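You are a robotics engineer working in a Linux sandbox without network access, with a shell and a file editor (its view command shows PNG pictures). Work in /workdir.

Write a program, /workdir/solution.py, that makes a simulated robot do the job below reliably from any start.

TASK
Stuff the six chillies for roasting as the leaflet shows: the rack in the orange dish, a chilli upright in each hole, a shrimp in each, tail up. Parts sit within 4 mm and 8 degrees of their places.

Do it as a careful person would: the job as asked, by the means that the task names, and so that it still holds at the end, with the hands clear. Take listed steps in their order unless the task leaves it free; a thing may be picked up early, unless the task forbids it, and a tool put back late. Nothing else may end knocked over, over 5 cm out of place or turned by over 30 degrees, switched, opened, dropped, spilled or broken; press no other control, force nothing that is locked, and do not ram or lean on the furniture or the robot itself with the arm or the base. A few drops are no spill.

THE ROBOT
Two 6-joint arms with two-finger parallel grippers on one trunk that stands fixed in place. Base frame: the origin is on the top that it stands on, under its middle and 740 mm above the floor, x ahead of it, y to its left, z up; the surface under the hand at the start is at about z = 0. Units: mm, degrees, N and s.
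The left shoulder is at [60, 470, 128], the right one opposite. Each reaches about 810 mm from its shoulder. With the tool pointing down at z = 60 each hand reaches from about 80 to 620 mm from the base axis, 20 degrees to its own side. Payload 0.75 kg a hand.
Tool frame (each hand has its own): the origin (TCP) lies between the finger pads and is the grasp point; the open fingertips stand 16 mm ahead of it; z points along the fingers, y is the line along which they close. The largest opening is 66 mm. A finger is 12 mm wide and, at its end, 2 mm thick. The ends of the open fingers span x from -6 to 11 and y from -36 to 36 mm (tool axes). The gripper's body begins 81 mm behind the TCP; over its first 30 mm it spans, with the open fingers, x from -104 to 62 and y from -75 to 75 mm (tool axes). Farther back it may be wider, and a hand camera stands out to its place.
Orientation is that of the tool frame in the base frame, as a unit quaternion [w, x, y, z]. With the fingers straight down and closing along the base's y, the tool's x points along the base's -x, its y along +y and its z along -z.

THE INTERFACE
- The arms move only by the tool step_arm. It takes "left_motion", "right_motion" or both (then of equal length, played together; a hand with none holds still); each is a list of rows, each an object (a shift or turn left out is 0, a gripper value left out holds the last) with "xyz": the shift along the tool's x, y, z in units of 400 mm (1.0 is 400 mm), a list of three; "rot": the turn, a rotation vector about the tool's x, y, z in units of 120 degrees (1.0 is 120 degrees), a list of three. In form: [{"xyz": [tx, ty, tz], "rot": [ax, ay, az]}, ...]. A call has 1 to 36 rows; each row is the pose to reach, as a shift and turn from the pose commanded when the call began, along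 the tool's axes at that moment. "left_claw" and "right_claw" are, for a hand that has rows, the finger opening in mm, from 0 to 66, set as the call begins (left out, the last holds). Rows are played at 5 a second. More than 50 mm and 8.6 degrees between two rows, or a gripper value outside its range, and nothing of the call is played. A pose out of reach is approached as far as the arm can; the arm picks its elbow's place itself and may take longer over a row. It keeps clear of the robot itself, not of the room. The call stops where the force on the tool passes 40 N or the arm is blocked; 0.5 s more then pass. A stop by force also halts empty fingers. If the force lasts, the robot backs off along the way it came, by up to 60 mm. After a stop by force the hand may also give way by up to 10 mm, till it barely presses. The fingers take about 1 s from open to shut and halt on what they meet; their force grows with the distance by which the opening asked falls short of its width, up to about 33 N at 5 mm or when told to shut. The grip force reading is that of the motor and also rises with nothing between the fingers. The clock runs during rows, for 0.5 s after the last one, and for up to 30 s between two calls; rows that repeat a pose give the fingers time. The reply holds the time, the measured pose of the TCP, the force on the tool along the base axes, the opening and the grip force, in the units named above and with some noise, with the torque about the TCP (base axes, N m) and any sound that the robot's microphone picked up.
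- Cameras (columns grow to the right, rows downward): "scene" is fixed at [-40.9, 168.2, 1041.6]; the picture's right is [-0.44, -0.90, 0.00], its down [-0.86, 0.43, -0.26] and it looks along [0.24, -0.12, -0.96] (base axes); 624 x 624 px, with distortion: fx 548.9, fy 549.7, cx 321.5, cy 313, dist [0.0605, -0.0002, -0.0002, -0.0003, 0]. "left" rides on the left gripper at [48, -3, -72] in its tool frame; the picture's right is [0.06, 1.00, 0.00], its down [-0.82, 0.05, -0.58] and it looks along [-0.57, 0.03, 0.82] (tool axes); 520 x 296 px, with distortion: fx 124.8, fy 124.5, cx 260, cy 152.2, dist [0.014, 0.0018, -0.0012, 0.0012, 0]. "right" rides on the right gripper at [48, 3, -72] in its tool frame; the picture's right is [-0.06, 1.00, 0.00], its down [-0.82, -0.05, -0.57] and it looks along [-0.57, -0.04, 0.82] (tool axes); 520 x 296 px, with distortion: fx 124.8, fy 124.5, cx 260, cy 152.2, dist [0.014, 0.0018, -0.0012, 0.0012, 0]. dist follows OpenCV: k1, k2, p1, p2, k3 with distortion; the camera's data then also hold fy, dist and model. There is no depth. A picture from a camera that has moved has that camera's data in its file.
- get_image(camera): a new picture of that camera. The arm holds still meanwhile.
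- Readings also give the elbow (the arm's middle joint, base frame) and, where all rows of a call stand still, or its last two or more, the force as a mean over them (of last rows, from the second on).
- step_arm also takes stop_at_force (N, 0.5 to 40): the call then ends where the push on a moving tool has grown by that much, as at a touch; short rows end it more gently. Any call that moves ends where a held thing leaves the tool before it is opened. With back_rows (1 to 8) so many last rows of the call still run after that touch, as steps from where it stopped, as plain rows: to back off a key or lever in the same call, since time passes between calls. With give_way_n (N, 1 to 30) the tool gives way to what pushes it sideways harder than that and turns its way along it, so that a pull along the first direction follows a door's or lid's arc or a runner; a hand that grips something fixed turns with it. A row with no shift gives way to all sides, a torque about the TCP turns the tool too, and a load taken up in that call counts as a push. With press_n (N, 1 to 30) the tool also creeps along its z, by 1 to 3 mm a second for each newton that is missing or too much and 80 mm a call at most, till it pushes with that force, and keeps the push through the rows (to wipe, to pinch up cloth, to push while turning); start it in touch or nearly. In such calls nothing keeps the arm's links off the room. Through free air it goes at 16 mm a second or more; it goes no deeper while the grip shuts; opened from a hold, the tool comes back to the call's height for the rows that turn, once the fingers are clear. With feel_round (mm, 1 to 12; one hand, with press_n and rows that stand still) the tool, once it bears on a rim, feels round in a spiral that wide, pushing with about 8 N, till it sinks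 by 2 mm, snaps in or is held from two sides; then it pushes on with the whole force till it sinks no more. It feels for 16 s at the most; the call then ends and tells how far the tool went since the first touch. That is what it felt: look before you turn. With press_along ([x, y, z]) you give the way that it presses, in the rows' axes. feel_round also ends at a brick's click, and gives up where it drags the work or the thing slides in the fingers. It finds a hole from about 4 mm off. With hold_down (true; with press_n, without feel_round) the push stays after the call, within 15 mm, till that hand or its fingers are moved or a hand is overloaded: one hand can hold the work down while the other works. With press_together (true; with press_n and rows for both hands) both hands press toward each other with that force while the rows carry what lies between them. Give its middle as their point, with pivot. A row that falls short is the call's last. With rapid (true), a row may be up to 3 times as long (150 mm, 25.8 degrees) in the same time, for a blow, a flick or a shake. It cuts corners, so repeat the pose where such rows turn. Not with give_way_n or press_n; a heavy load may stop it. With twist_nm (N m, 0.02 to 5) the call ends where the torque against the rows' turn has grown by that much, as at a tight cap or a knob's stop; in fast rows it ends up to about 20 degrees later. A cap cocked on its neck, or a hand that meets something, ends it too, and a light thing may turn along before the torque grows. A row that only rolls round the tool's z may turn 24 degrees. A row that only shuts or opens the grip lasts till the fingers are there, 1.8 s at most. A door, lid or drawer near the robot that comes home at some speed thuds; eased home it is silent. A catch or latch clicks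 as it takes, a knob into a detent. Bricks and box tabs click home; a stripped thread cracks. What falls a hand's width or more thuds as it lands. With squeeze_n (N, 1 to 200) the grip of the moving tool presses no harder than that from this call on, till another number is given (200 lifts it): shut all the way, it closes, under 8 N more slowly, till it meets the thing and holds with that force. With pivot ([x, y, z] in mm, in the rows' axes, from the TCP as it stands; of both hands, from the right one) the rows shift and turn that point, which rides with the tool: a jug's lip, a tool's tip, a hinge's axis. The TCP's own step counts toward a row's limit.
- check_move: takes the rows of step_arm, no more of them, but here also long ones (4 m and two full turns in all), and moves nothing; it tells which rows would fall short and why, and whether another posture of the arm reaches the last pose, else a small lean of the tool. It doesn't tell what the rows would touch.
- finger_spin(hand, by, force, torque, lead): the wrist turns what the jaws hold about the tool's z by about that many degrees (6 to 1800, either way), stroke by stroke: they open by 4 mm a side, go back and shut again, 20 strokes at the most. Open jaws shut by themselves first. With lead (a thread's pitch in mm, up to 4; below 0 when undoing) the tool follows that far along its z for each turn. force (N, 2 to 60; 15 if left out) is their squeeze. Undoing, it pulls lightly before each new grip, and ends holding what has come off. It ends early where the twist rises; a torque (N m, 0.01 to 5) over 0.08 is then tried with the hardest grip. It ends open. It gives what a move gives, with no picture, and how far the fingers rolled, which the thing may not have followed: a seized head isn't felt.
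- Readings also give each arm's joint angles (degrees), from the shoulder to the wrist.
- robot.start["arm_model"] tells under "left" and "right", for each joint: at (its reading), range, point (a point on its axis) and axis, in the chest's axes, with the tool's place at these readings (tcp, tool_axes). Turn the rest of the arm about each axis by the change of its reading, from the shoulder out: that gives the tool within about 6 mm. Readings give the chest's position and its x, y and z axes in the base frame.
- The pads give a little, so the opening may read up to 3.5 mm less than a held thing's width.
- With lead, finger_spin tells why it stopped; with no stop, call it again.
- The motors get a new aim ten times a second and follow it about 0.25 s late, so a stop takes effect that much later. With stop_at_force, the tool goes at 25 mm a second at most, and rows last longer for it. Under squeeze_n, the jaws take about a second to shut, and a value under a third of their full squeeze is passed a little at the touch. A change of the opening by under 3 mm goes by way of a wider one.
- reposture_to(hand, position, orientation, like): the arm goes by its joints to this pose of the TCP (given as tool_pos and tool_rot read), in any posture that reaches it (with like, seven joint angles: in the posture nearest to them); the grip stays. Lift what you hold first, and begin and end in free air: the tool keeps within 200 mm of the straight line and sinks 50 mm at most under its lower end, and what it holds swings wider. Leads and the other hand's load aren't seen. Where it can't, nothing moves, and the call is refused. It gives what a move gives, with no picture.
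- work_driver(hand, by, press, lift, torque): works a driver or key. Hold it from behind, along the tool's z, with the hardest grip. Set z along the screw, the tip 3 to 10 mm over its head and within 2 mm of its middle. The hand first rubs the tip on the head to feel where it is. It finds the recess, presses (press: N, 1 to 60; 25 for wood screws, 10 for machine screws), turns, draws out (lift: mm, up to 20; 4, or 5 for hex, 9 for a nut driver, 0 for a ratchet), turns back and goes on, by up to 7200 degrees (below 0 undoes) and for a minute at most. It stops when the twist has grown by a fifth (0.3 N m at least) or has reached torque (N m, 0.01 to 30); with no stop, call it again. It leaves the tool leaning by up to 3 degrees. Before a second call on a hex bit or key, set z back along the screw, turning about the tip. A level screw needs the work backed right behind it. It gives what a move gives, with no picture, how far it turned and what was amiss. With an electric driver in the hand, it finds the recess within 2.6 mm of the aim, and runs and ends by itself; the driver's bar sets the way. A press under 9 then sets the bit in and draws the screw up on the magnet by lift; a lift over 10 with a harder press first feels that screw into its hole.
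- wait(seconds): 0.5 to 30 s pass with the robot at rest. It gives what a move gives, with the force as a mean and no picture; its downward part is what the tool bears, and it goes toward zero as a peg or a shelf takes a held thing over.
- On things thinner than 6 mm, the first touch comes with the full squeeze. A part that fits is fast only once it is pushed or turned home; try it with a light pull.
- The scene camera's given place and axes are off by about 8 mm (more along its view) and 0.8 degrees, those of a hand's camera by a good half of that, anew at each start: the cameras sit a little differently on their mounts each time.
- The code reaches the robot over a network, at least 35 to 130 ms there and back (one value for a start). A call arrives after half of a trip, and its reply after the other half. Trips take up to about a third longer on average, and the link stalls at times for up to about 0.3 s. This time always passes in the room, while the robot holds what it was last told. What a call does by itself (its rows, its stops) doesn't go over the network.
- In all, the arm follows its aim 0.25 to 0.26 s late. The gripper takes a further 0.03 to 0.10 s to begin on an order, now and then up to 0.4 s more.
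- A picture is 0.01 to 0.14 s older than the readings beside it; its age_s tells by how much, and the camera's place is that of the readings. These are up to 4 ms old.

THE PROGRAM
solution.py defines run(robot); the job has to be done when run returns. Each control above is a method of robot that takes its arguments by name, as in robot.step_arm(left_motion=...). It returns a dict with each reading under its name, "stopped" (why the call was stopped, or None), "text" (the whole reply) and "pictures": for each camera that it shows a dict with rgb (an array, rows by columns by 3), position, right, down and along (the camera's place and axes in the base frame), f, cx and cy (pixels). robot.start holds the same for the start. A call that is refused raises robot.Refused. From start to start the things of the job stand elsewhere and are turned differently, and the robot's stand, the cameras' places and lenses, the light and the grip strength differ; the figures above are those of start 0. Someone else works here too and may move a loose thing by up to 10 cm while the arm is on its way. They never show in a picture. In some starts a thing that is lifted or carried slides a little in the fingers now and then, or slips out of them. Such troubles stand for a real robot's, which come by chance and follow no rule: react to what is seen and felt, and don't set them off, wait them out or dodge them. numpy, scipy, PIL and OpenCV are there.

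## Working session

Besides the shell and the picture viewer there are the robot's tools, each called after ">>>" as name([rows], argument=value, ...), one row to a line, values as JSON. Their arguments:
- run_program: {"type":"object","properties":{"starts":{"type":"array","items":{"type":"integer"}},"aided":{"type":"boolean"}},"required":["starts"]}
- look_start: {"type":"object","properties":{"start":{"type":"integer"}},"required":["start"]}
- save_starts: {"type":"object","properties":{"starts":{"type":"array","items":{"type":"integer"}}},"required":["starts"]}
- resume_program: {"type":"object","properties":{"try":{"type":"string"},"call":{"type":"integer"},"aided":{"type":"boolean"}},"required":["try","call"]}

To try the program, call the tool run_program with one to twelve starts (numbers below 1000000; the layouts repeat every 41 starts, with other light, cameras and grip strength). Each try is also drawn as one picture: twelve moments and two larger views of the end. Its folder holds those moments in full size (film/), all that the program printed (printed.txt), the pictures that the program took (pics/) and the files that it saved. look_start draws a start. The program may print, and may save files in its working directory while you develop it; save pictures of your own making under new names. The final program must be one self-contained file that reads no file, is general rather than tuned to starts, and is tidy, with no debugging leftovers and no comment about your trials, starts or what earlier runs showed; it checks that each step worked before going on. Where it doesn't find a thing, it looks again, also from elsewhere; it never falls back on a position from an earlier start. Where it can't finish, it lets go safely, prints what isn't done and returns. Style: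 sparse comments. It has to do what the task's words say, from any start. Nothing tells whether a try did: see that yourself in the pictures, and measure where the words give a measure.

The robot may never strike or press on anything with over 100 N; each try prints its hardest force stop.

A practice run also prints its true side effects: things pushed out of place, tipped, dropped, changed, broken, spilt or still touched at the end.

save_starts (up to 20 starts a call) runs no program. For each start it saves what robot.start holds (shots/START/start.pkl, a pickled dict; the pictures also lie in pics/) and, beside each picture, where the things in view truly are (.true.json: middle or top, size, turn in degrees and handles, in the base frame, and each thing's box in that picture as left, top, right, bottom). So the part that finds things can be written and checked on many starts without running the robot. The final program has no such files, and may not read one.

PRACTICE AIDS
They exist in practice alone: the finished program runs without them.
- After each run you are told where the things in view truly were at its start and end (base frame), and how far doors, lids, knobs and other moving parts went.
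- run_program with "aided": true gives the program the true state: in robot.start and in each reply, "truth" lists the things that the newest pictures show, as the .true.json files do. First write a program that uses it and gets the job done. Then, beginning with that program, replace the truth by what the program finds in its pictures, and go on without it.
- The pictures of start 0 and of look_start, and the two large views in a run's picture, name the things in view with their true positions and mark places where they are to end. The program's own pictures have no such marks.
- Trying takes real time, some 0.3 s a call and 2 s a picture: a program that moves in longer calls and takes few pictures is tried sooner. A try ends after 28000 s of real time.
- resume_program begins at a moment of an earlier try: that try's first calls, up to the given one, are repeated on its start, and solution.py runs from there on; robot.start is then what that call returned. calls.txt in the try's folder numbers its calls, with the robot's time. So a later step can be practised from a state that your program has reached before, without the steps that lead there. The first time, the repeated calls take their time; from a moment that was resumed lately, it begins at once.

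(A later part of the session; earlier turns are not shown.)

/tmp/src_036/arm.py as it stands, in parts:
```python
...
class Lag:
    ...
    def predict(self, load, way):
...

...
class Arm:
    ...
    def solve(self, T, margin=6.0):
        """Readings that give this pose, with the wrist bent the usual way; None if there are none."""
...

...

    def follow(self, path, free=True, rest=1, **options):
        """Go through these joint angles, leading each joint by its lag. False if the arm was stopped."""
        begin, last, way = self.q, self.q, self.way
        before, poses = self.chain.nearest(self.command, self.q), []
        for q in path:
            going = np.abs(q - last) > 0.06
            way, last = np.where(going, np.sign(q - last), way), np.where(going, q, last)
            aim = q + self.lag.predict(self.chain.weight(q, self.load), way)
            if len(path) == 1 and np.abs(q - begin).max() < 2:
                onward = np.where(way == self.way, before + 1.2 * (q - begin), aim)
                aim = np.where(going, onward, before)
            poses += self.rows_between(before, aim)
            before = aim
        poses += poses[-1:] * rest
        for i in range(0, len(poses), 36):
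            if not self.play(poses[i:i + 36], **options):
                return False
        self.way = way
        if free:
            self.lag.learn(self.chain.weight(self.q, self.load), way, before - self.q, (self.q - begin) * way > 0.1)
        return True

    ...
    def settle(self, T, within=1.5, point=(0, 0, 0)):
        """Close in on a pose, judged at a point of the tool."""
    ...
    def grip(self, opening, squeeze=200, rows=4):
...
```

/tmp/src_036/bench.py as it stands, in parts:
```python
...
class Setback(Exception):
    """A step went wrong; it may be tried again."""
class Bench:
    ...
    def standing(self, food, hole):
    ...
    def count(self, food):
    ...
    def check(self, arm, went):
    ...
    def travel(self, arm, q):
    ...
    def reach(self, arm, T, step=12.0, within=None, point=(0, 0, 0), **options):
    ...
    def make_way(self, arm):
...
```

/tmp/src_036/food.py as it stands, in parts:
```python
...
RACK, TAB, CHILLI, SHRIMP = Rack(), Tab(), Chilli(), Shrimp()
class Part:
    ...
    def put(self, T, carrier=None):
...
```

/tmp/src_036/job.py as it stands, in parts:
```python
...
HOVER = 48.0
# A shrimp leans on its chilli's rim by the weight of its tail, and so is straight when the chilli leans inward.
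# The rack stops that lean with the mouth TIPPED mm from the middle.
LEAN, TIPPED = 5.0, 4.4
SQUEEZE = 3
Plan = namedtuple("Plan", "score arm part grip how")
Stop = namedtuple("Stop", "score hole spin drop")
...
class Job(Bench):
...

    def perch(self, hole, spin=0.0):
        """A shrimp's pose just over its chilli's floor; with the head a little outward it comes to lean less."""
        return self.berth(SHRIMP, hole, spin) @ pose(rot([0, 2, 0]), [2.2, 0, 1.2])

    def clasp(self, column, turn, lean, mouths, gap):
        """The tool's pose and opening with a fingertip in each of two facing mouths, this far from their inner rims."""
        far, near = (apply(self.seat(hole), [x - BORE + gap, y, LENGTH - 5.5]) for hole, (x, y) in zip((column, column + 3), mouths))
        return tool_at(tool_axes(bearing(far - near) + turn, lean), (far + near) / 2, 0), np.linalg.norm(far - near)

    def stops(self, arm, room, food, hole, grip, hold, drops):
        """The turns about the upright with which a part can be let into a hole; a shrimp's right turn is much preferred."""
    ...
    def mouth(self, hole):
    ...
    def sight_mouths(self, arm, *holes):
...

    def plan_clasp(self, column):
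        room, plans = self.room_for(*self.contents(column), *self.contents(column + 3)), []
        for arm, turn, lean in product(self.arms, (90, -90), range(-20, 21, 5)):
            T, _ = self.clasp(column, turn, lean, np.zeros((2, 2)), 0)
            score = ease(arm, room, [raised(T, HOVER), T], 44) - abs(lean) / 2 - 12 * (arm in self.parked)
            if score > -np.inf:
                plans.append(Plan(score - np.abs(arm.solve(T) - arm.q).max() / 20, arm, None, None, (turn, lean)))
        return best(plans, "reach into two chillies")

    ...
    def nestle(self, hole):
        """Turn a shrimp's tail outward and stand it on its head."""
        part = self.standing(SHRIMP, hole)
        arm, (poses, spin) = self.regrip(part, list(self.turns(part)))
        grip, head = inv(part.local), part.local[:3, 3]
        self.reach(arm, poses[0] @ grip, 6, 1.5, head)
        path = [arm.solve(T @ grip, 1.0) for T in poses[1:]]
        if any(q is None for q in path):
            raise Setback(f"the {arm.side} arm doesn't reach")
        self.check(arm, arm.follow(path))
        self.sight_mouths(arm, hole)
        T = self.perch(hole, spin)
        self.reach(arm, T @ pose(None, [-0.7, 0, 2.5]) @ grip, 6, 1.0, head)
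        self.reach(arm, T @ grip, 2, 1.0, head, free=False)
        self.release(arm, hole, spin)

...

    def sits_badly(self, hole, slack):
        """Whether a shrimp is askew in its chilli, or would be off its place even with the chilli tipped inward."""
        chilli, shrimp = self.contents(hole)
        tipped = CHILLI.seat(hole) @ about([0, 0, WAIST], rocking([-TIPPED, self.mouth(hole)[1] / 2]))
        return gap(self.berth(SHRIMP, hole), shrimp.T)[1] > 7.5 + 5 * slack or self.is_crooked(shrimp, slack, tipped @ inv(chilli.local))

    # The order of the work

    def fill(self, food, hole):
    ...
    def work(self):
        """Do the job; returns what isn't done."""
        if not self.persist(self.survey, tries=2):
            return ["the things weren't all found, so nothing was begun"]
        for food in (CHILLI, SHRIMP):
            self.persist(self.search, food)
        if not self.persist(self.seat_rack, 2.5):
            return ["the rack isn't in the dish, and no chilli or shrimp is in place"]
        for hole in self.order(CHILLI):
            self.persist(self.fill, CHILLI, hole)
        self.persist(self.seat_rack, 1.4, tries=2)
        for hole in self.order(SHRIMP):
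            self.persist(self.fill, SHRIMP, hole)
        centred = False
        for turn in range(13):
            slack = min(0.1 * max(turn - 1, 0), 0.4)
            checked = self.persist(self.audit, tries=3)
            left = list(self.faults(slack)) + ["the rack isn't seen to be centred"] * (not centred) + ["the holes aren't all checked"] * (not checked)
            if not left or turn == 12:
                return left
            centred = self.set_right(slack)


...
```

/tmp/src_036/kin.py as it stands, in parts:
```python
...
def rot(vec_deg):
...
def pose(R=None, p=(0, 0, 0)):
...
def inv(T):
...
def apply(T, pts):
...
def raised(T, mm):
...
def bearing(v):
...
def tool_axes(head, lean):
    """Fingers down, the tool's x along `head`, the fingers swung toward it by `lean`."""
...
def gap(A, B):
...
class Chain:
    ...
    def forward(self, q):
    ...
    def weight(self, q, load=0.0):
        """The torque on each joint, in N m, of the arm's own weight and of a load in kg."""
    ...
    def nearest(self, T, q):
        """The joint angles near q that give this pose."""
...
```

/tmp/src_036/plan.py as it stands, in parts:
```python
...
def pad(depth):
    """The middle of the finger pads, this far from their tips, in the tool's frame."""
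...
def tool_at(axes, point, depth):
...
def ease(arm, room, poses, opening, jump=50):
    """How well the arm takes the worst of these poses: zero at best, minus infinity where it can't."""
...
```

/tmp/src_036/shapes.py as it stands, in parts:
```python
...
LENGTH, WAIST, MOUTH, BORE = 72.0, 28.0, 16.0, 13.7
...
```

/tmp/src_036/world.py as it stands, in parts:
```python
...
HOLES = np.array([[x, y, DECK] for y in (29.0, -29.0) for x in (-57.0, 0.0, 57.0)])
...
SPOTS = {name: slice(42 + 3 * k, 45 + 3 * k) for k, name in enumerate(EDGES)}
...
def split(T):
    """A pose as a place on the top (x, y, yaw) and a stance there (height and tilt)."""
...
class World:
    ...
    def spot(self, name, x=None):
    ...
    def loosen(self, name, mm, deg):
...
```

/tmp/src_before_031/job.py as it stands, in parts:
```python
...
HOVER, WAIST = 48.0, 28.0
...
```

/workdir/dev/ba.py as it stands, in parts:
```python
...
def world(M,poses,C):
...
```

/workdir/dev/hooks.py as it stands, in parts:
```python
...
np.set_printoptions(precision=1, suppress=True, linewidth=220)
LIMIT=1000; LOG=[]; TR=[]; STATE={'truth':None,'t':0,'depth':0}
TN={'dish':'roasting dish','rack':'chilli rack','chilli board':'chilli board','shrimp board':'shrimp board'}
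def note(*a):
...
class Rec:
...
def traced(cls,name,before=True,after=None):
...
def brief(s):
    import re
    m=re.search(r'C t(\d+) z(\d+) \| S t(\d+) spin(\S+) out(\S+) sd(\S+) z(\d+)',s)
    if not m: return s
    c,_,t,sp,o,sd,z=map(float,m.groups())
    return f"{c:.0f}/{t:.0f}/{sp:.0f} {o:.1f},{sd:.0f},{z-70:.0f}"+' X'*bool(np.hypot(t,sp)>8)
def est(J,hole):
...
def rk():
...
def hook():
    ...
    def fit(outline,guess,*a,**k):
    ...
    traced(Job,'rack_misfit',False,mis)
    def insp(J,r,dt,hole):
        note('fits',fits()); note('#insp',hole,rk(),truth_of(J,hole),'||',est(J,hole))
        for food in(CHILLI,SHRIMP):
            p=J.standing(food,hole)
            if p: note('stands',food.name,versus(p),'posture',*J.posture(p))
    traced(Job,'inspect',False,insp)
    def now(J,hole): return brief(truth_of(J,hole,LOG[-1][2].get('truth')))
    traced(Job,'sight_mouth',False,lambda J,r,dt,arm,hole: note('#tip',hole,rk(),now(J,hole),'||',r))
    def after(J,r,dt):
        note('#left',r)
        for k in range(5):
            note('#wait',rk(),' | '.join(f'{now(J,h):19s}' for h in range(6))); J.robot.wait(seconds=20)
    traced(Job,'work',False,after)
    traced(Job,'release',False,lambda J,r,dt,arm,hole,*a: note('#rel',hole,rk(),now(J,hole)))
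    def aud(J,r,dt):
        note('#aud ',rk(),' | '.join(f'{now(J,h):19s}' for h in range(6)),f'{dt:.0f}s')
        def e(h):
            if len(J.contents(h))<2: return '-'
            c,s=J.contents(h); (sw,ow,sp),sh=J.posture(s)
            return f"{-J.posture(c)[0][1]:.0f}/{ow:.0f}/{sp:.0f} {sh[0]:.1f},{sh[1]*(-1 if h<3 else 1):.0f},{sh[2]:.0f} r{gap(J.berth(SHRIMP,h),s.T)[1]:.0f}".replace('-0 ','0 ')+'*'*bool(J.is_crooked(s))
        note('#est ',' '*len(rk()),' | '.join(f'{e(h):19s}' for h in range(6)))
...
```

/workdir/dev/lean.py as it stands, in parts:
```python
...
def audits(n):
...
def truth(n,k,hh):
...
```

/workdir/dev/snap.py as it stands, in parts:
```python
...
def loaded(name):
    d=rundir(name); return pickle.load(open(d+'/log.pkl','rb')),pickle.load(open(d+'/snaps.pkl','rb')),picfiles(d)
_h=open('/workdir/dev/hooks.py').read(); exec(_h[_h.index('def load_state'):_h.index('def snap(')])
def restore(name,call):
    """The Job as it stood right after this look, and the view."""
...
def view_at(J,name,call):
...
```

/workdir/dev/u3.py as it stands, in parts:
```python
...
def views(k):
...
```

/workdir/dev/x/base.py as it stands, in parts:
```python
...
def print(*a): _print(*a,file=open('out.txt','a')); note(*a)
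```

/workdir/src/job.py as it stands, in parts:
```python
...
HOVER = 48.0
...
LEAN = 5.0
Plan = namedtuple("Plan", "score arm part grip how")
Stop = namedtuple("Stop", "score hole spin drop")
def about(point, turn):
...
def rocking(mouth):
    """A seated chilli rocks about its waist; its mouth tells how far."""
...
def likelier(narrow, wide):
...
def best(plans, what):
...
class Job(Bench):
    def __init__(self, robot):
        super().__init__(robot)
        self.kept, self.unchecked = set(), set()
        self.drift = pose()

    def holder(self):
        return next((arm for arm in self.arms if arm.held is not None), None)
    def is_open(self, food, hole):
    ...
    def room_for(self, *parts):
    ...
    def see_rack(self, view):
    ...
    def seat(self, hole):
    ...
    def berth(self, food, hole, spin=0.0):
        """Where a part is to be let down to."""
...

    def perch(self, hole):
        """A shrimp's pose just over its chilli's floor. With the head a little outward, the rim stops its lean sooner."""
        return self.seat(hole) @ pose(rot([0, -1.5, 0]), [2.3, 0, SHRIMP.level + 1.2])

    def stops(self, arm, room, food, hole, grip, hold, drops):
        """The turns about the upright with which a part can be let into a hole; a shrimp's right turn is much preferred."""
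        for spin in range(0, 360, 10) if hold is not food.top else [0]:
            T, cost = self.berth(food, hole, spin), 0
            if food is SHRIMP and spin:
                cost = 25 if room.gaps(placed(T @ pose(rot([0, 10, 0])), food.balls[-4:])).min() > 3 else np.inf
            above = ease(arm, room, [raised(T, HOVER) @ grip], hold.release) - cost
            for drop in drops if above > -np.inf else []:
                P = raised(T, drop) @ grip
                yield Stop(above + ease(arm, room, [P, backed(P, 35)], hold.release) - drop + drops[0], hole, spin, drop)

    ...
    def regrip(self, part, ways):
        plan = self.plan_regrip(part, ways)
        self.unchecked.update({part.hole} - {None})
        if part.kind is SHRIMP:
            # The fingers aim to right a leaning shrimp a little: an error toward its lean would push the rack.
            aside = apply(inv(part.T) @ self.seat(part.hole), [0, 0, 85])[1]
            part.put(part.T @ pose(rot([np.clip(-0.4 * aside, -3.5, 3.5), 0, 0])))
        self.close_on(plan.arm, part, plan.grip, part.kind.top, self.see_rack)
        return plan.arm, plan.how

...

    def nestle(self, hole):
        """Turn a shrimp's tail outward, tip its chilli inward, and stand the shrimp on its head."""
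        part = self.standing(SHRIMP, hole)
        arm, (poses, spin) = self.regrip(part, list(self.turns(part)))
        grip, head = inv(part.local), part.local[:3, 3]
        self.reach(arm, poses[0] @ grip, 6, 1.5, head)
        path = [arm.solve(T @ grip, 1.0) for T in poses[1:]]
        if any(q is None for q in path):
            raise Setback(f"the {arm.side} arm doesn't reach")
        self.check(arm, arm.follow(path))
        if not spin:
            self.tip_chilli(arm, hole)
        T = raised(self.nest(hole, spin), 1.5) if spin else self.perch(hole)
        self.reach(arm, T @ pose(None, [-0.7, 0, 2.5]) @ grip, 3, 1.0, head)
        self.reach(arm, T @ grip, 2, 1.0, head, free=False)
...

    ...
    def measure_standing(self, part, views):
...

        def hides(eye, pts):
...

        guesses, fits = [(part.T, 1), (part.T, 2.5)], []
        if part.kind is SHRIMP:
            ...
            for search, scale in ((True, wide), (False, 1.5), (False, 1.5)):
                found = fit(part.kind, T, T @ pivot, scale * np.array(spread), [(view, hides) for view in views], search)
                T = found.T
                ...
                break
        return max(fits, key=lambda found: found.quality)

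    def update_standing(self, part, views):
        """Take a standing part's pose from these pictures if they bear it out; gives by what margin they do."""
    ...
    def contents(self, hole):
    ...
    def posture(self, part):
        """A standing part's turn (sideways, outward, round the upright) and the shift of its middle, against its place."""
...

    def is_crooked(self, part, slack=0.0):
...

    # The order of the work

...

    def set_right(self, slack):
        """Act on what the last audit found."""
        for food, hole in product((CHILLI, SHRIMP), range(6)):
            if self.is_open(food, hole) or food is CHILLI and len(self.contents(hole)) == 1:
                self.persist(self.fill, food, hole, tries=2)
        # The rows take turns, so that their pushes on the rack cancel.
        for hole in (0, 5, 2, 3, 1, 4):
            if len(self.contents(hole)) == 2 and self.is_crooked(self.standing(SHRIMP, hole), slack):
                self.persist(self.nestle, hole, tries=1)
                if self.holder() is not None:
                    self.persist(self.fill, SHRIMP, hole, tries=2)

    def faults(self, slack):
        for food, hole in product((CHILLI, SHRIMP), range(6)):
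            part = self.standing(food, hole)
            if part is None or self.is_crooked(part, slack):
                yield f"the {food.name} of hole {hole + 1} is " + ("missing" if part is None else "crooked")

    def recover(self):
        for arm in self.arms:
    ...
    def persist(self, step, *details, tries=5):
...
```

```bash
cd /workdir; cp -r src /tmp/src_037; cp /tmp/src_036/job.py src/job.py
cat > /tmp/ed.py <<'EOF'
p='/workdir/src/job.py'; s=open(p).read()
def cut(a,z,b):
    global s
    i=s.index(a); j=s.index(z,i); s=s[:i]+b+s[j:]
def rep(a,b):
    global s
    assert s.count(a)==1,(a,s.count(a)); s=s.replace(a,b)
cut('# A shrimp leans on its','Plan = namedtuple','''# A shrimp leans on its chilli's rim by the weight of its tail, and so is straight when the chilli leans inward.
# Then the mouth is TIPPED mm from the hole's middle, and the fingers that tip two facing chillies are CLASP mm apart.
LEAN, TIPPED, CLASP = 5.0, 3.0, 24.5
SIDE_GAIN = 0.4
''')
rep('''        self.drift = pose()

    def holder''','''        self.drift, self.dip = pose(), 4.2

    def holder''')
cut('    def perch(','    def stops(','''    def perch(self, hole, spin=0.0):
        """A shrimp's pose just over its chilli's floor. With the head outward, the rim stops its lean sooner."""
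        return self.seat(hole) @ pose(rot([0, 0, spin])) @ pose(rot([0, 2, 0]), [3.2, 0, SHRIMP.level + 1.2])

    def clasp(self, column, turn, lean, tips):
        """The tool's pose and opening with a fingertip at each of these points in two facing mouths."""
        far, near = (apply(self.seat(hole), [*tip, LENGTH - self.dip]) for hole, tip in zip((column, column + 3), tips))
        return tool_at(tool_axes(bearing(far - near) + turn, lean), (far + near) / 2, 0), np.linalg.norm(far - near)

''')
cut('    def plan_clasp(','    def nestle(','''    def sideways(self, hole):
        """How far a shrimp has rolled along its chilli's rim."""
        shrimp = self.standing(SHRIMP, hole)
        return 0.0 if shrimp is None else self.posture(shrimp)[1][1] - self.mouth(hole)[1]

    def plan_clasp(self, column):
        room, plans = self.room_for(*self.contents(column), *self.contents(column + 3)), []
        for arm, turn, lean in product(self.arms, (90, -90), range(-20, 21, 5)):
            T, _ = self.clasp(column, turn, lean, np.zeros((2, 2)))
            averted = (self.world.spot("rack")[:3, 3] - T[:3, 3]) @ T[:3, 0] > 20
            score = ease(arm, room, [raised(T, HOVER), T], 44) - abs(lean) / 2 - 12 * (arm in self.parked) - 20 * averted
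            if score > -np.inf:
                plans.append(Plan(score - np.abs(arm.solve(T) - arm.q).max() / 20, arm, None, None, (turn, lean)))
        return best(plans, "reach into two chillies")

    def draw_together(self, column):
        """Tip two facing chillies inward by their inner rims. The two pushes cancel, so the loose rack stays put."""
        _, arm, _, _, how = self.plan_clasp(column)
        holes = column, column + 3
        aside = np.clip([-SIDE_GAIN * self.sideways(hole) for hole in holes], -1.5, 1.5)
        aside -= aside.mean() / 2
        self.make_way(arm)
        self.travel(arm, arm.solve(raised(self.clasp(column, *how, np.zeros((2, 2)))[0], HOVER - 2), 1.0))
        out, across = self.sight_mouths(arm, *holes).T
        self.see_rack(self.views[arm])
        self.unchecked.update(holes)
        # Each fingertip goes down between the rim and the shrimp's back.
        least, most = out + 2.2 - np.sqrt(BORE ** 2 - (6 + np.minimum(np.abs(across - aside), 4)) ** 2), out - 7
        tips = np.clip(least.max(), None, np.maximum(least, most))
        entry, opening = self.clasp(column, *how, np.c_[tips, aside])
        arm.grip(opening, rows=1)
        self.reach(arm, raised(entry, self.dip + 7), 18, 1.2, pad(0))
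        if self.reach(arm, entry, 6, 0.8, pad(0), free=False)[2] > 2.2:
            raise Setback("the fingers didn't get into the chillies")
        if np.ptp(tips) > 1:
            arm.grip(opening - 4.5, rows=1)
            self.check(arm, arm.settle(self.clasp(column, *how, np.c_[[tips.max()] * 2, aside])[0], 0.8, pad(0)))
        arm.grip(CLASP, 8, rows=1)
        self.reach(arm, raised(arm.T, HOVER - 2), 12, lead=2, **{arm.side + "_claw": arm.opening + 4})
        self.world.loosen("rack", 0.6, 0.3)
        if self.sight_mouths(arm, *holes)[:, 0].max() > 0.5:
            self.dip = min(self.dip + 0.6, 6)
            raise Setback("the chillies didn't follow the fingers")

''')
rep('''        self.sight_mouths(arm, hole)
        T = self.perch(hole, spin)
        self.reach(arm, T @ pose(None, [-0.7, 0, 2.5]) @ grip, 6, 1.0, head)
''','''        T = self.perch(hole, spin)
        self.reach(arm, T @ pose(None, [-1.2, 0, 2.5]) @ grip, 6, 1.2, head)
''')
cut('        guesses, fits = [(part.T, 1)','        if part.kind is SHRIMP:\n            upright','''        guesses, fits, sights = [(part.T, 1), (part.T, 2.5)], [], [(view, hides) for view in views]
''')
rep("[(view, hides) for view in views], search)","sights, search)")
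rep('''        return max(fits, key=lambda found: found.quality)

    def update_standing''','''        found = grounded = max(fits, key=lambda found: found.quality)
        # A shrimp's lean shows better once its hidden head is taken to stand on the floor.
        for _ in range(3 * (part.kind is SHRIMP)):
            T = raised(grounded.T, self.seat(part.hole)[2, 3] + SHRIMP.level + 0.6 - grounded.T[2, 3])
            grounded = fit(SHRIMP, T, T @ pivot, [5, 12, 9, 2.2, 2.2, 0.3], sights, False)
        return likelier(grounded, found)

    def update_standing''')
cut('    def sits_badly(','    # The order of the work','''    def sits_badly(self, hole, slack):
        """Whether a shrimp is askew in its chilli, or would be off its place even with the chilli tipped inward."""
        chilli, shrimp = self.contents(hole)
        aside = np.clip(-SIDE_GAIN * self.sideways(hole), -1.5, 1.5)
        tipped = CHILLI.seat(hole) @ about([0, 0, WAIST], rocking([-TIPPED, aside]))
        return gap(self.berth(SHRIMP, hole), shrimp.T)[1] > 7 + 4 * slack or self.is_crooked(shrimp, slack, tipped @ inv(chilli.local))

''')
cut('    def set_right(','    def faults(','''    def set_right(self, slack):
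        """Act on what the last audit found. Any touch lets the chillies give way to the tails' weight, so they are tipped last."""
        lacking = [(food, hole) for food, hole in product((CHILLI, SHRIMP), range(6)) if self.is_open(food, hole)]
        for food, hole in lacking:
            if food is SHRIMP:
                self.persist(self.fill, CHILLI, hole, tries=2)
            self.persist(self.fill, food, hole, tries=2)
        # The rows take turns, so that their pushes on the rack cancel.
        askew = [hole for hole in (0, 5, 2, 3, 1, 4) if len(self.contents(hole)) == 2 and self.sits_badly(hole, slack)]
        for hole in askew:
            self.persist(self.nestle, hole, tries=1)
            if self.holder() is not None:
                self.persist(self.fill, SHRIMP, hole, tries=2)
        for column in (1, 0, 2) if not askew else ():
            pair = self.contents(column) + self.contents(column + 3)
            if self.standing(CHILLI, column) and self.standing(CHILLI, column + 3) and any(self.is_crooked(part, slack - 0.4) for part in pair):
                self.persist(self.draw_together, column, tries=2)

''')
cut('        centred = False\n','\n\ndef run','''        for turn in range(21):
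            slack = min(0.1 * max(turn - 2, 0), 0.6)
            centred = self.persist(self.seat_rack, 2.0 + slack, tries=2)
            checked = self.persist(self.audit, tries=3)
            left = list(self.faults(slack)) + ["the rack isn't seen to be centred"] * (not centred) + ["the holes aren't all checked"] * (not checked)
            if not left or turn == 20:
                return left
            self.set_right(slack)
''')
open(p,'w').write(s)
p='/workdir/src/arm.py'; s=open(p).read()
rep('def follow(self, path, free=True, rest=1, **options):','def follow(self, path, free=True, lead=0, rest=1, **options):')
rep('before, poses = self.chain.nearest(self.command, self.q), []','before, poses = self.chain.nearest(self.command, self.q), [self.command] * lead')
open(p,'w').write(s)
p='/workdir/dev/hooks.py'; s=open(p).read()
rep("+' X'*bool(np.hypot(t,sp)>8)","+' X'*bool(np.hypot(t,sp)>8 or np.linalg.norm([o,sd,z-70])>4)")
cut("    traced(Job,'sight_mouth',False","    def after(J,r,dt)",'''    def mouth(J,r,dt,arm,*holes): note('#mouth',holes[0],rk(),now(J,holes[0]),'|',now(J,holes[1]),'||',r.ravel(),J.world.x[SPOTS['rack']])
    traced(Job,'sight_mouths',False,mouth)
    real_draw=Job.draw_together; rng=np.random.default_rng()
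    def draw(J,c):
        global CLASP,SIDE_GAIN
        CLASP=rng.choice([23.5,25.5]); keep=SIDE_GAIN; SIDE_GAIN=rng.choice([0.2,0.6]); STATE['col']=(J,c)
        note('#draw',c,CLASP,SIDE_GAIN,'dip',J.dip,'side',np.array([J.sideways(h) for h in (c,c+3)]))
        try: real_draw(J,c)
        finally:
            SIDE_GAIN=keep; STATE['col']=None
            note('#drawn',rk(),' | '.join(f'{now(J,h):19s}' for h in range(6)))
    Job.draw_together=draw
    def gripped(A,r,dt,*a):
        if STATE.get('col') and a[0]<27:
            J,c=STATE['col']; t=apply(inv(J.world.spot('rack'))@A.T,pad(0))-[HOLES[c][0],0,LENGTH]
            note('#pair',c,rk(),now(J,c),'|',now(J,c+3),'||','tips',t,'w',A.opening,'f',A.squeeze,f"{LOG[-1][2]['t']-LOG[-2][2].get('t',0):.1f}s")
    traced(Arm,'grip',False,gripped)
    traced(Job,'plan_clasp',False,lambda J,r,dt,c: note('#plan',r.arm.side,r.how,f'{r.score:.0f} {dt:.1f}s'))
''')
rep("for k in range(5):","for k in range(1):")
rep("+'*'*bool(J.is_crooked(s))","+f' h{(inv(J.seat(h))@s.T)[0,3]:.1f}'+'*'*bool(J.is_crooked(s))+'!'*bool(J.sits_badly(h,0))")
rep("LIMIT=1000","LIMIT=950")
open(p,'w').write(s)
EOF
python3 /tmp/ed.py && dev/build.sh dev/hooks.py && grep -n "def tool_at" -A6 src/*.py && grep -n "def pad" -A4 src/*.py; cat dev/snap.py; cat dev/mock.py
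```

```text
src/plan.py:10:def tool_at(axes, point, depth):
src/plan.py-11-    return pose(axes, point - axes @ pad(depth))
src/plan.py-12-
src/plan.py-13-
src/plan.py-14-def side_grips(hold, T, leans):
src/plan.py-15-    """Poses of the tool, in a lying part's frame, with the fingers leaning toward its lower end."""
src/plan.py-16-    H = T @ hold.frame
src/plan.py:5:def pad(depth):
src/plan.py-6-    """The middle of the finger pads, this far from their tips, in the tool's frame."""
src/plan.py-7-    return np.array([4.4 - 0.085 * depth, 0, 16 - depth])
src/plan.py-8-
src/plan.py-9-
import os; os.environ['PARTS']='kin arm room vision shapes world food plan bench job'
exec(open('/workdir/dev/lib2.py').read()); cv2.setNumThreads(1)
from pics import picfiles,rundir
from functools import lru_cache
@lru_cache(4)
def loaded(name):
    d=rundir(name); return pickle.load(open(d+'/log.pkl','rb')),pickle.load(open(d+'/snaps.pkl','rb')),picfiles(d)
_h=open('/workdir/dev/hooks.py').read(); exec(_h[_h.index('def load_state'):_h.index('def snap(')])
def restore(name,call):
    """The Job as it stood right after this look, and the view."""
    L,S,F=loaded(name); J=Job(Fake(L[0][2])); load_state(J,S[call])
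    return J,view_at(J,name,call)
def view_at(J,name,call):
    L,S,F=loaded(name); side,q,C,shown=S[call]['view']; arm=next(a for a in J.arms if a.side==side)
    keep=arm.q,arm.opening; arm.q,arm.opening=S[call]['arms'][J.arms.index(arm)][:2]
    v=View(arm,dict(L[call][2]['pictures'][side],rgb=cv2.imread(F[call])[...,::-1])); v.C,v.shown=C,shown; arm.q,arm.opening=keep
    J.views[arm]=v
    return v
def overlay(view,kind,T,s=3,col=(255,0,0),im=None):
    im=big(view,s) if im is None else im
    e,_=kind.outline(apply(inv(T),view.C[:3,3])); return dots(im,view.pixels(apply(T,e[:,0])),s,col)
"""kinematic stand-in to catch coding slips before a real try"""
import pickle,sys,copy
exec(open('/workdir/solution.py').read())
class Mock:
    def __init__(s,run):
        L=pickle.load(open(f'/workdir/runs/{run}/log.pkl','rb')); s.start=L[0][-1]; s.d=copy.deepcopy(s.start); s.d['stopped']=None
        s.T={k:pose(Rotation.from_quat(np.roll(s.d[k+'_tool_rot'],-1)).as_matrix(),s.d[k+'_tool_pos']) for k in('left','right')}
    def step_arm(s,**k):
        for side in('left','right'):
            if side+'_motion' in k:
                r=k[side+'_motion'][-1]; s.T[side]=T=s.T[side]@pose(rot(np.array(r['rot'])*120),np.array(r['xyz'])*400)
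                s.d[side+'_tool_pos']=T[:3,3]; s.d[side+'_tool_rot']=np.roll(Rotation.from_matrix(T[:3,:3]).as_quat(),1); q=Chain(side).solve(T); s.d[side+'_joint angles']=np.insert(q,2,0)
                if side+'_claw' in k: s.d[side+'_opening']=k[side+'_claw']
        return dict(s.d)
    def wait(s,**k): return dict(s.d)
    def get_image(s,camera): return dict(s.start)
dump=lambda:0
run(Mock(sys.argv[1]))
```

```bash
cd /workdir; cat > dev/dry.py <<'EOF'
import sys,re,copy
exec(open('/workdir/dev/lean.py').read().split("if __name__")[0])
class Mock:
    Refused=KeyError
    def __init__(s,d,J):
        s.d=copy.deepcopy(d); s.d['stopped']=None; s.T={a.side:a.command for a in J.arms}; s.J=J; s.n=0
    def step_arm(s,**k):
        s.n+=1
        for side in('left','right'):
            if side+'_motion' in k:
                a=next(a for a in s.J.arms if a.side==side)
                r=k[side+'_motion'][-1]; T=a.command@pose(rot(np.array(r['rot'])*120),np.array(r['xyz'])*400)
                q=a.chain.solve(T); q=q-a.lag.predict(a.chain.weight(q,a.load),np.zeros(6)); T=a.chain.forward(q)
                s.d[side+'_tool_pos']=T[:3,3]; s.d[side+'_tool_rot']=np.roll(Rotation.from_matrix(T[:3,:3]).as_quat(),1); s.d[side+'_joint angles']=np.insert(q,2,0)
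                if side+'_claw' in k: s.d[side+'_opening']=max(k[side+'_claw'],15); s.d[side+'_finger_force']=10
        return dict(s.d)
if __name__=='__main__':
    n=sys.argv[1]; ks=list(audits(n))[1]; J,v=restore(n,ks[-1]); views=[view_at(J,n,k) for k in ks]
    for hh in range(6):
        m=[J.update_standing(p,views) for p in J.contents(hh)]
        print(hh,np.round(m,2),truth(n,ks[-1],hh),*np.round(J.posture(J.standing(SHRIMP,hh)),1),J.sits_badly(hh,0),round(J.sideways(hh),1))
    M=Mock(loaded(n)[0][0][2],J); J.robot=M
    for a in J.arms: a.robot=M
    J.look=lambda arm: J.views.setdefault(arm,v); J.see_rack=lambda v:0
    J.sight_mouths=lambda arm,*holes: np.array([J.mouth(h) for h in holes])
    J.set_right(0); print(M.n)
    for c in range(3): print(J.plan_clasp(c)[0::4]); J.persist(J.draw_together,c,tries=1); print(M.n)
    print(list(J.faults(0)))
EOF
export OMP_NUM_THREADS=1; time python3 dev/dry.py 037_53
```

```text
0 [0.28 0.23] [ 0.  40.   4.   0.   6.   0.1 69. ] [-1.3  2.4  0.1] [ 5.1 -0.2 -0.2] False -0.5
1 [0.36 0.15] [ 3.  40.   4.   2.   3.   0.3 69. ] [-2.1  2.2  2.6] [ 2.4  0.1 -0.2] False 0.4
2 [0.17 0.13] [ 1.  40.   9.  13.   3.8 -6.7 68. ] [-2.6  7.7 13.2] [ 3.4  7.1 -2.1] True 5.6
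3 [0.32 0.09] [ 0.  40.   3.   0.   5.  -0.2 69. ] [-1.3  2.5 -0.4] [ 5.4 -0.1 -0.2] False -0.2
4 [0.34 0.18] [ 1.  40.  10.   2.   5.  -0.2 67. ] [-0.4  8.5  1.5] [ 5.8  0.6 -2.5] False 0.7
5 [0.26 0.09] [ 2.  40.   8.   0.   7.1 -2.1 67. ] [-0.5  7.4 -0.3] [ 6.3 -1.3 -2. ] False -1.1Traceback (most recent call last):
  File "/workdir/dev/dry.py", line 22, in <module>
    M=Mock(loaded(n)[0][0][2],J); J.robot=M
  File "/workdir/dev/dry.py", line 6, in __init__
    s.d=copy.deepcopy(d); s.d['stopped']=None; s.T={a.side:a.command for a in J.arms}; s.J=J; s.n=0
        ^^^^^^^^^^^^^
AttributeError: 'function' object has no attribute 'deepcopy'

real	0m4.815s
user	0m4.700s
sys	0m0.056s
```

```bash
cd /workdir; sed -i 's/copy.deepcopy(d)/dict(d)/' dev/dry.py; export OMP_NUM_THREADS=1; python3 dev/dry.py 037_53 | tail -12
```

```text
Setback: the fingers didn't get round the shrimp.
15
(np.float64(-4.980615850098117), (90, 0))
Setback: the fingers didn't get into the chillies.
30
(np.float64(-0.7135805761092955), (90, 0))
Setback: the fingers didn't get into the chillies.
45
(np.float64(-9.90260782419623), (-90, 0))
Setback: the fingers didn't get into the chillies.
60
['the shrimp of hole 1 is crooked', 'the shrimp of hole 3 is crooked', 'the shrimp of hole 4 is crooked', 'the shrimp of hole 5 is crooked', 'the shrimp of hole 6 is crooked']
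```

```bash
cd /workdir; sed -i 's/for a in J.arms: a.robot=M/for a in J.arms: a.robot=M; a.lag.gain[:]=0; a.lag.learn=lambda *a:0; a.forget_command()/' dev/dry.py; export OMP_NUM_THREADS=1; python3 dev/dry.py 037_53 | tail -9
```

```text
Setback: the chillies didn't follow the fingers.
17
(np.float64(-0.6160253920652179), (90, 0))
Setback: the chillies didn't follow the fingers.
24
(np.float64(-9.915281683974111), (-90, 0))
Setback: the chillies didn't follow the fingers.
30
['the shrimp of hole 1 is crooked', 'the shrimp of hole 4 is crooked', 'the shrimp of hole 5 is crooked', 'the shrimp of hole 6 is crooked']
```

>>> run_program(starts=[58,59,60,61,62], aided=true)

```text
start 58: the program ran to its end; ended at 1769 s after 950 calls; force stops 0; side effects: none; picture: runs/038_start58/film.png
truly, at the start (base frame, mm): roasting dish middle [216.0, 76.0, 13.0], turned -86.0 degrees; chilli rack middle [385.0, 44.0, 35.0], turned -95.0 degrees; hollow chilli middle [258.0, 421.0, 21.0], turned -147.0 degrees; whole shrimp middle [121.0, -171.0, 16.0], turned -178.0 degrees; hollow chilli middle [258.0, 305.0, 21.0], turned -161.0 degrees; whole shrimp middle [110.0, -287.0, 16.0], turned 168.0 degrees; hollow chilli middle [332.0, 421.0, 21.0], turned -164.0 degrees; whole shrimp middle [195.0, -179.0, 16.0], turned 165.0 degrees; hollow chilli middle [332.0, 305.0, 21.0], turned -150.0 degrees; whole shrimp middle [183.0, -294.0, 16.0], turned 179.0 degrees; hollow chilli middle [406.0, 422.0, 21.0], turned -148.0 degrees; whole shrimp middle [268.0, -186.0, 16.0], turned -179.0 degrees; hollow chilli middle [406.0, 306.0, 21.0], turned -159.0 degrees; whole shrimp middle [257.0, -302.0, 16.0], turned 170.0 degrees; chilli leaflet middle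 [572.0, 67.0, 133.0], turned -91.0 degrees; shrimp board middle [189.0, -237.0, 4.0], turned -96.0 degrees
truly, at the end (base frame, mm): roasting dish middle [216.0, 76.0, 13.0], turned -86.0 degrees; chilli rack middle [217.0, 77.0, 39.0], turned -85.0 degrees; hollow chilli middle [243.0, 136.0, 40.0], turned 166.0 degrees; whole shrimp middle [160.0, 131.0, 67.0], turned -177.0 degrees; hollow chilli middle [193.0, 18.0, 40.0], turned -47.0 degrees; whole shrimp middle [174.0, 20.0, 70.0], turned -173.0 degrees; hollow chilli middle [248.0, 79.0, 40.0], turned -16.0 degrees; whole shrimp middle [166.0, 74.0, 68.0], turned -178.0 degrees; hollow chilli middle [252.0, 22.0, 40.0], turned -16.0 degrees; whole shrimp middle [270.0, 82.0, 68.0], turned 4.0 degrees; hollow chilli middle [182.0, 131.0, 40.0], turned -14.0 degrees; whole shrimp middle [274.0, 24.0, 69.0], turned 4.0 degrees; hollow chilli middle [187.0, 74.0, 40.0], turned -40.0 degrees; whole shrimp middle [265.0, 136.0, 68.0], turned 4.0 degrees; chilli board middle [332.0, 363.0, 4.0], turned -90.0 degrees; shrimp board middle [188.0, -236.0, 4.0], turned -96.0 degrees
Setback: no way to grip the shrimp from above.
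Setback: the chillies didn't follow the fingers.
^^^^^^^^^^^^^^^^^^^^^^^^^^^
  File "solution.py", line 275, in play
    self.take(self.robot.step_arm(**{self.side + "_motion": rows}, **options))
              ~~~~~~~~~~~~~~~~~~~^^^^^^^^^^^^^^^^^^^^^^^^^^^^^^^^^^^^^^^^^^^^
  File "solution.py", line 2443, in f
    if len(LOG)>LIMIT: raise RuntimeError('call limit')
                       ^^^^^^^^^^^^^^^^^^^^^^^^^^^^^^^^
RuntimeError: call limit

calls 951 t 1769.0

start 59: the program ran to its end; ended at 1814 s after 950 calls; force stops 0; side effects: none; picture: runs/038_start59/film.png
truly, at the start (base frame, mm): roasting dish middle [270.0, 15.0, 13.0], turned -95.0 degrees; chilli rack middle [439.0, 29.0, 35.0], turned -83.0 degrees; hollow chilli middle [214.0, 344.0, 21.0], turned -136.0 degrees; whole shrimp middle [278.0, -236.0, 16.0], turned -164.0 degrees; hollow chilli middle [236.0, 230.0, 21.0], turned -150.0 degrees; whole shrimp middle [293.0, -351.0, 16.0], turned -178.0 degrees; hollow chilli middle [286.0, 358.0, 21.0], turned -153.0 degrees; whole shrimp middle [351.0, -227.0, 16.0], turned 179.0 degrees; hollow chilli middle [309.0, 244.0, 21.0], turned -139.0 degrees; whole shrimp middle [366.0, -342.0, 16.0], turned -167.0 degrees; hollow chilli middle [359.0, 372.0, 21.0], turned -137.0 degrees; whole shrimp middle [424.0, -217.0, 16.0], turned -165.0 degrees; hollow chilli middle [381.0, 258.0, 21.0], turned -148.0 degrees; whole shrimp middle [440.0, -332.0, 16.0], turned -176.0 degrees; chilli board middle [297.0, 301.0, 4.0], turned -79.0 degrees; shrimp board middle [359.0, -284.0, 4.0], turned -82.0 degrees
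truly, at the end (base frame, mm): roasting dish middle [270.0, 15.0, 13.0], turned -95.0 degrees; chilli rack middle [271.0, 16.0, 39.0], turned -95.0 degrees; hollow chilli middle [300.0, 13.0, 40.0], turned -34.0 degrees; whole shrimp middle [319.0, -46.0, 66.0], turned -4.0 degrees; hollow chilli middle [245.0, 75.0, 40.0], turned -19.0 degrees; whole shrimp middle [329.0, 69.0, 66.0], turned -4.0 degrees; hollow chilli middle [305.0, 70.0, 40.0], turned 165.0 degrees; whole shrimp middle [223.0, 78.0, 66.0], turned 175.0 degrees; hollow chilli middle [241.0, 18.0, 40.0], turned -29.0 degrees; whole shrimp middle [323.0, 12.0, 68.0], turned -5.0 degrees; hollow chilli middle [236.0, -39.0, 40.0], turned -36.0 degrees; whole shrimp middle [214.0, -37.0, 67.0], turned 176.0 degrees; hollow chilli middle [295.0, -43.0, 40.0], turned -29.0 degrees; whole shrimp middle [218.0, 21.0, 67.0], turned 175.0 degrees; chilli board middle [297.0, 301.0, 4.0], turned -79.0 degrees; shrimp board middle [359.0, -284.0, 4.0], turned -83.0 degrees
Setback: the rack isn't seen to sit in the middle of the dish.
^^^^^^^^^^^^^^^^^^^^^^^^^^^
  File "solution.py", line 275, in play
    self.take(self.robot.step_arm(**{self.side + "_motion": rows}, **options))
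              ~~~~~~~~~~~~~~~~~~~^^^^^^^^^^^^^^^^^^^^^^^^^^^^^^^^^^^^^^^^^^^^
  File "solution.py", line 2443, in f
    if len(LOG)>LIMIT: raise RuntimeError('call limit')
                       ^^^^^^^^^^^^^^^^^^^^^^^^^^^^^^^^
RuntimeError: call limit

calls 951 t 1813.3

start 60: the program ran to its end; ended at 1743 s after 950 calls; force stops 0; side effects: none; picture: runs/038_start60/film.png
truly, at the start (base frame, mm): roasting dish middle [284.0, 31.0, 13.0], turned -96.0 degrees; chilli rack middle [452.0, 16.0, 35.0], turned -89.0 degrees; hollow chilli middle [229.0, 395.0, 21.0], turned -149.0 degrees; whole shrimp middle [176.0, -218.0, 16.0], turned -177.0 degrees; hollow chilli middle [225.0, 279.0, 21.0], turned -163.0 degrees; whole shrimp middle [166.0, -334.0, 16.0], turned 169.0 degrees; hollow chilli middle [303.0, 392.0, 21.0], turned -166.0 degrees; whole shrimp middle [249.0, -224.0, 16.0], turned 166.0 degrees; hollow chilli middle [299.0, 276.0, 21.0], turned -152.0 degrees; whole shrimp middle [240.0, -340.0, 16.0], turned -180.0 degrees; hollow chilli middle [377.0, 389.0, 21.0], turned -150.0 degrees; whole shrimp middle [323.0, -230.0, 16.0], turned -178.0 degrees; hollow chilli middle [373.0, 273.0, 21.0], turned -161.0 degrees; whole shrimp middle [314.0, -346.0, 16.0], turned 171.0 degrees; chilli board middle [301.0, 334.0, 4.0], turned -92.0 degrees; shrimp board middle [245.0, -282.0, 4.0], turned -95.0 degrees
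truly, at the end (base frame, mm): roasting dish middle [284.0, 31.0, 13.0], turned -96.0 degrees; chilli rack middle [285.0, 32.0, 39.0], turned -95.0 degrees; hollow chilli middle [314.0, 30.0, 40.0], turned -21.0 degrees; whole shrimp middle [238.0, 96.0, 67.0], turned 174.0 degrees; hollow chilli middle [309.0, -27.0, 40.0], turned -59.0 degrees; whole shrimp middle [228.0, -17.0, 68.0], turned 174.0 degrees; hollow chilli middle [249.0, -22.0, 40.0], turned -23.0 degrees; whole shrimp middle [232.0, 36.0, 67.0], turned 173.0 degrees; hollow chilli middle [259.0, 92.0, 40.0], turned -24.0 degrees; whole shrimp middle [338.0, 30.0, 65.0], turned -3.0 degrees; hollow chilli middle [319.0, 86.0, 40.0], turned -116.0 degrees; whole shrimp middle [333.0, -33.0, 65.0], turned -13.0 degrees; hollow chilli middle [254.0, 35.0, 40.0], turned -25.0 degrees; whole shrimp middle [341.0, 80.0, 67.0], turned -9.0 degrees; shrimp board middle [246.0, -282.0, 4.0], turned -95.0 degrees; chilli leaflet middle [625.0, 20.0, 133.0], turned -90.0 degrees
Setback: the chillies didn't follow the fingers.
r=f(self,*a,**k)
           ~^^^^^^^^^^^^^
  File "solution.py", line 1477, in look
    view = View(arm, self.robot.get_image(camera=arm.side)["pictures"][arm.side])
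                     ~~~~~~~~~~~~~~~~~~~~^^^^^^^^^^^^^^^^^
  File "solution.py", line 2443, in f
    if len(LOG)>LIMIT: raise RuntimeError('call limit')
                       ^^^^^^^^^^^^^^^^^^^^^^^^^^^^^^^^
RuntimeError: call limit

calls 951 t 1743.2

start 61: the program ran to its end; ended at 1773 s after 950 calls; force stops 0; side effects: none; picture: runs/038_start61/film.png
truly, at the start (base frame, mm): roasting dish middle [299.0, 10.0, 13.0], turned -93.0 degrees; chilli rack middle [450.0, 10.0, 35.0], turned -88.0 degrees; hollow chilli middle [197.0, 353.0, 21.0], turned -154.0 degrees; whole shrimp middle [224.0, -262.0, 16.0], turned -165.0 degrees; hollow chilli middle [183.0, 238.0, 21.0], turned -168.0 degrees; whole shrimp middle [237.0, -377.0, 16.0], turned -179.0 degrees; hollow chilli middle [271.0, 344.0, 21.0], turned -171.0 degrees; whole shrimp middle [297.0, -253.0, 16.0], turned 178.0 degrees; hollow chilli middle [256.0, 229.0, 21.0], turned -157.0 degrees; whole shrimp middle [311.0, -369.0, 16.0], turned -168.0 degrees; hollow chilli middle [344.0, 335.0, 21.0], turned -155.0 degrees; whole shrimp middle [371.0, -245.0, 16.0], turned -166.0 degrees; hollow chilli middle [330.0, 220.0, 21.0], turned -166.0 degrees; whole shrimp middle [384.0, -360.0, 16.0], turned -177.0 degrees; shrimp board middle [304.0, -311.0, 4.0], turned -83.0 degrees; chilli board middle [264.0, 287.0, 4.0], turned -97.0 degrees
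truly, at the end (base frame, mm): roasting dish middle [299.0, 10.0, 13.0], turned -93.0 degrees; chilli rack middle [299.0, 11.0, 39.0], turned -94.0 degrees; hollow chilli middle [329.0, 9.0, 40.0], turned -20.0 degrees; whole shrimp middle [348.0, -47.0, 68.0], turned -5.0 degrees; hollow chilli middle [325.0, -48.0, 40.0], turned -30.0 degrees; whole shrimp middle [352.0, 10.0, 67.0], turned -2.0 degrees; hollow chilli middle [332.0, 66.0, 40.0], turned 46.0 degrees; whole shrimp middle [246.0, 17.0, 67.0], turned 175.0 degrees; hollow chilli middle [265.0, -44.0, 40.0], turned -20.0 degrees; whole shrimp middle [249.0, 72.0, 67.0], turned 179.0 degrees; hollow chilli middle [269.0, 13.0, 40.0], turned -24.0 degrees; whole shrimp middle [242.0, -40.0, 67.0], turned 176.0 degrees; hollow chilli middle [272.0, 70.0, 40.0], turned -20.0 degrees; whole shrimp middle [355.0, 65.0, 68.0], turned -7.0 degrees; shrimp board middle [309.0, -309.0, 4.0], turned -84.0 degrees; chilli board middle [263.0, 287.0, 4.0], turned -97.0 degrees
^^^^^^^^^^^^^^^^^^^^^^^^^^^
  File "solution.py", line 275, in play
    self.take(self.robot.step_arm(**{self.side + "_motion": rows}, **options))
              ~~~~~~~~~~~~~~~~~~~^^^^^^^^^^^^^^^^^^^^^^^^^^^^^^^^^^^^^^^^^^^^
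  File "solution.py", line 2443, in f
    if len(LOG)>LIMIT: raise RuntimeError('call limit')
                       ^^^^^^^^^^^^^^^^^^^^^^^^^^^^^^^^
RuntimeError: call limit

calls 951 t 1772.9

start 62: the program ran to its end; ended at 1765 s after 950 calls; force stops 0; side effects: none; picture: runs/038_start62/film.png
truly, at the start (base frame, mm): roasting dish middle [265.0, 18.0, 13.0], turned -92.0 degrees; chilli rack middle [446.0, 24.0, 35.0], turned -89.0 degrees; hollow chilli middle [251.0, 397.0, 21.0], turned -169.0 degrees; whole shrimp middle [278.0, -232.0, 16.0], turned 174.0 degrees; hollow chilli middle [207.0, 289.0, 21.0], turned 177.0 degrees; whole shrimp middle [249.0, -344.0, 16.0], turned 160.0 degrees; hollow chilli middle [319.0, 369.0, 21.0], turned 174.0 degrees; whole shrimp middle [349.0, -251.0, 16.0], turned 157.0 degrees; hollow chilli middle [276.0, 261.0, 21.0], turned -172.0 degrees; whole shrimp middle [320.0, -363.0, 16.0], turned 171.0 degrees; hollow chilli middle [388.0, 341.0, 21.0], turned -170.0 degrees; whole shrimp middle [421.0, -269.0, 16.0], turned 173.0 degrees; hollow chilli middle [344.0, 234.0, 21.0], turned 179.0 degrees; whole shrimp middle [392.0, -381.0, 16.0], turned 162.0 degrees; shrimp board middle [335.0, -307.0, 4.0], turned -104.0 degrees; chilli board middle [297.0, 315.0, 4.0], turned -112.0 degrees
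truly, at the end (base frame, mm): roasting dish middle [265.0, 18.0, 13.0], turned -92.0 degrees; chilli rack middle [264.0, 20.0, 39.0], turned -92.0 degrees; hollow chilli middle [296.0, 76.0, 40.0], turned 170.0 degrees; whole shrimp middle [215.0, 25.0, 68.0], turned 178.0 degrees; hollow chilli middle [294.0, 20.0, 40.0], turned -21.0 degrees; whole shrimp middle [314.0, 22.0, 70.0], turned -4.0 degrees; hollow chilli middle [234.0, -36.0, 40.0], turned -49.0 degrees; whole shrimp middle [215.0, -32.0, 69.0], turned 180.0 degrees; hollow chilli middle [292.0, -37.0, 40.0], turned -23.0 degrees; whole shrimp middle [311.0, -35.0, 70.0], turned -2.0 degrees; hollow chilli middle [235.0, 21.0, 40.0], turned -20.0 degrees; whole shrimp middle [213.0, 78.0, 68.0], turned 179.0 degrees; hollow chilli middle [235.0, 78.0, 40.0], turned -18.0 degrees; whole shrimp middle [318.0, 75.0, 68.0], turned -2.0 degrees; shrimp board middle [337.0, -306.0, 4.0], turned -105.0 degrees; chilli board middle [297.0, 315.0, 4.0], turned -112.0 degrees
r=f(self,*a,**k)
           ~^^^^^^^^^^^^^
  File "solution.py", line 1477, in look
    view = View(arm, self.robot.get_image(camera=arm.side)["pictures"][arm.side])
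                     ~~~~~~~~~~~~~~~~~~~~^^^^^^^^^^^^^^^^^
  File "solution.py", line 2443, in f
    if len(LOG)>LIMIT: raise RuntimeError('call limit')
                       ^^^^^^^^^^^^^^^^^^^^^^^^^^^^^^^^
RuntimeError: call limit

calls 951 t 1765.0
```

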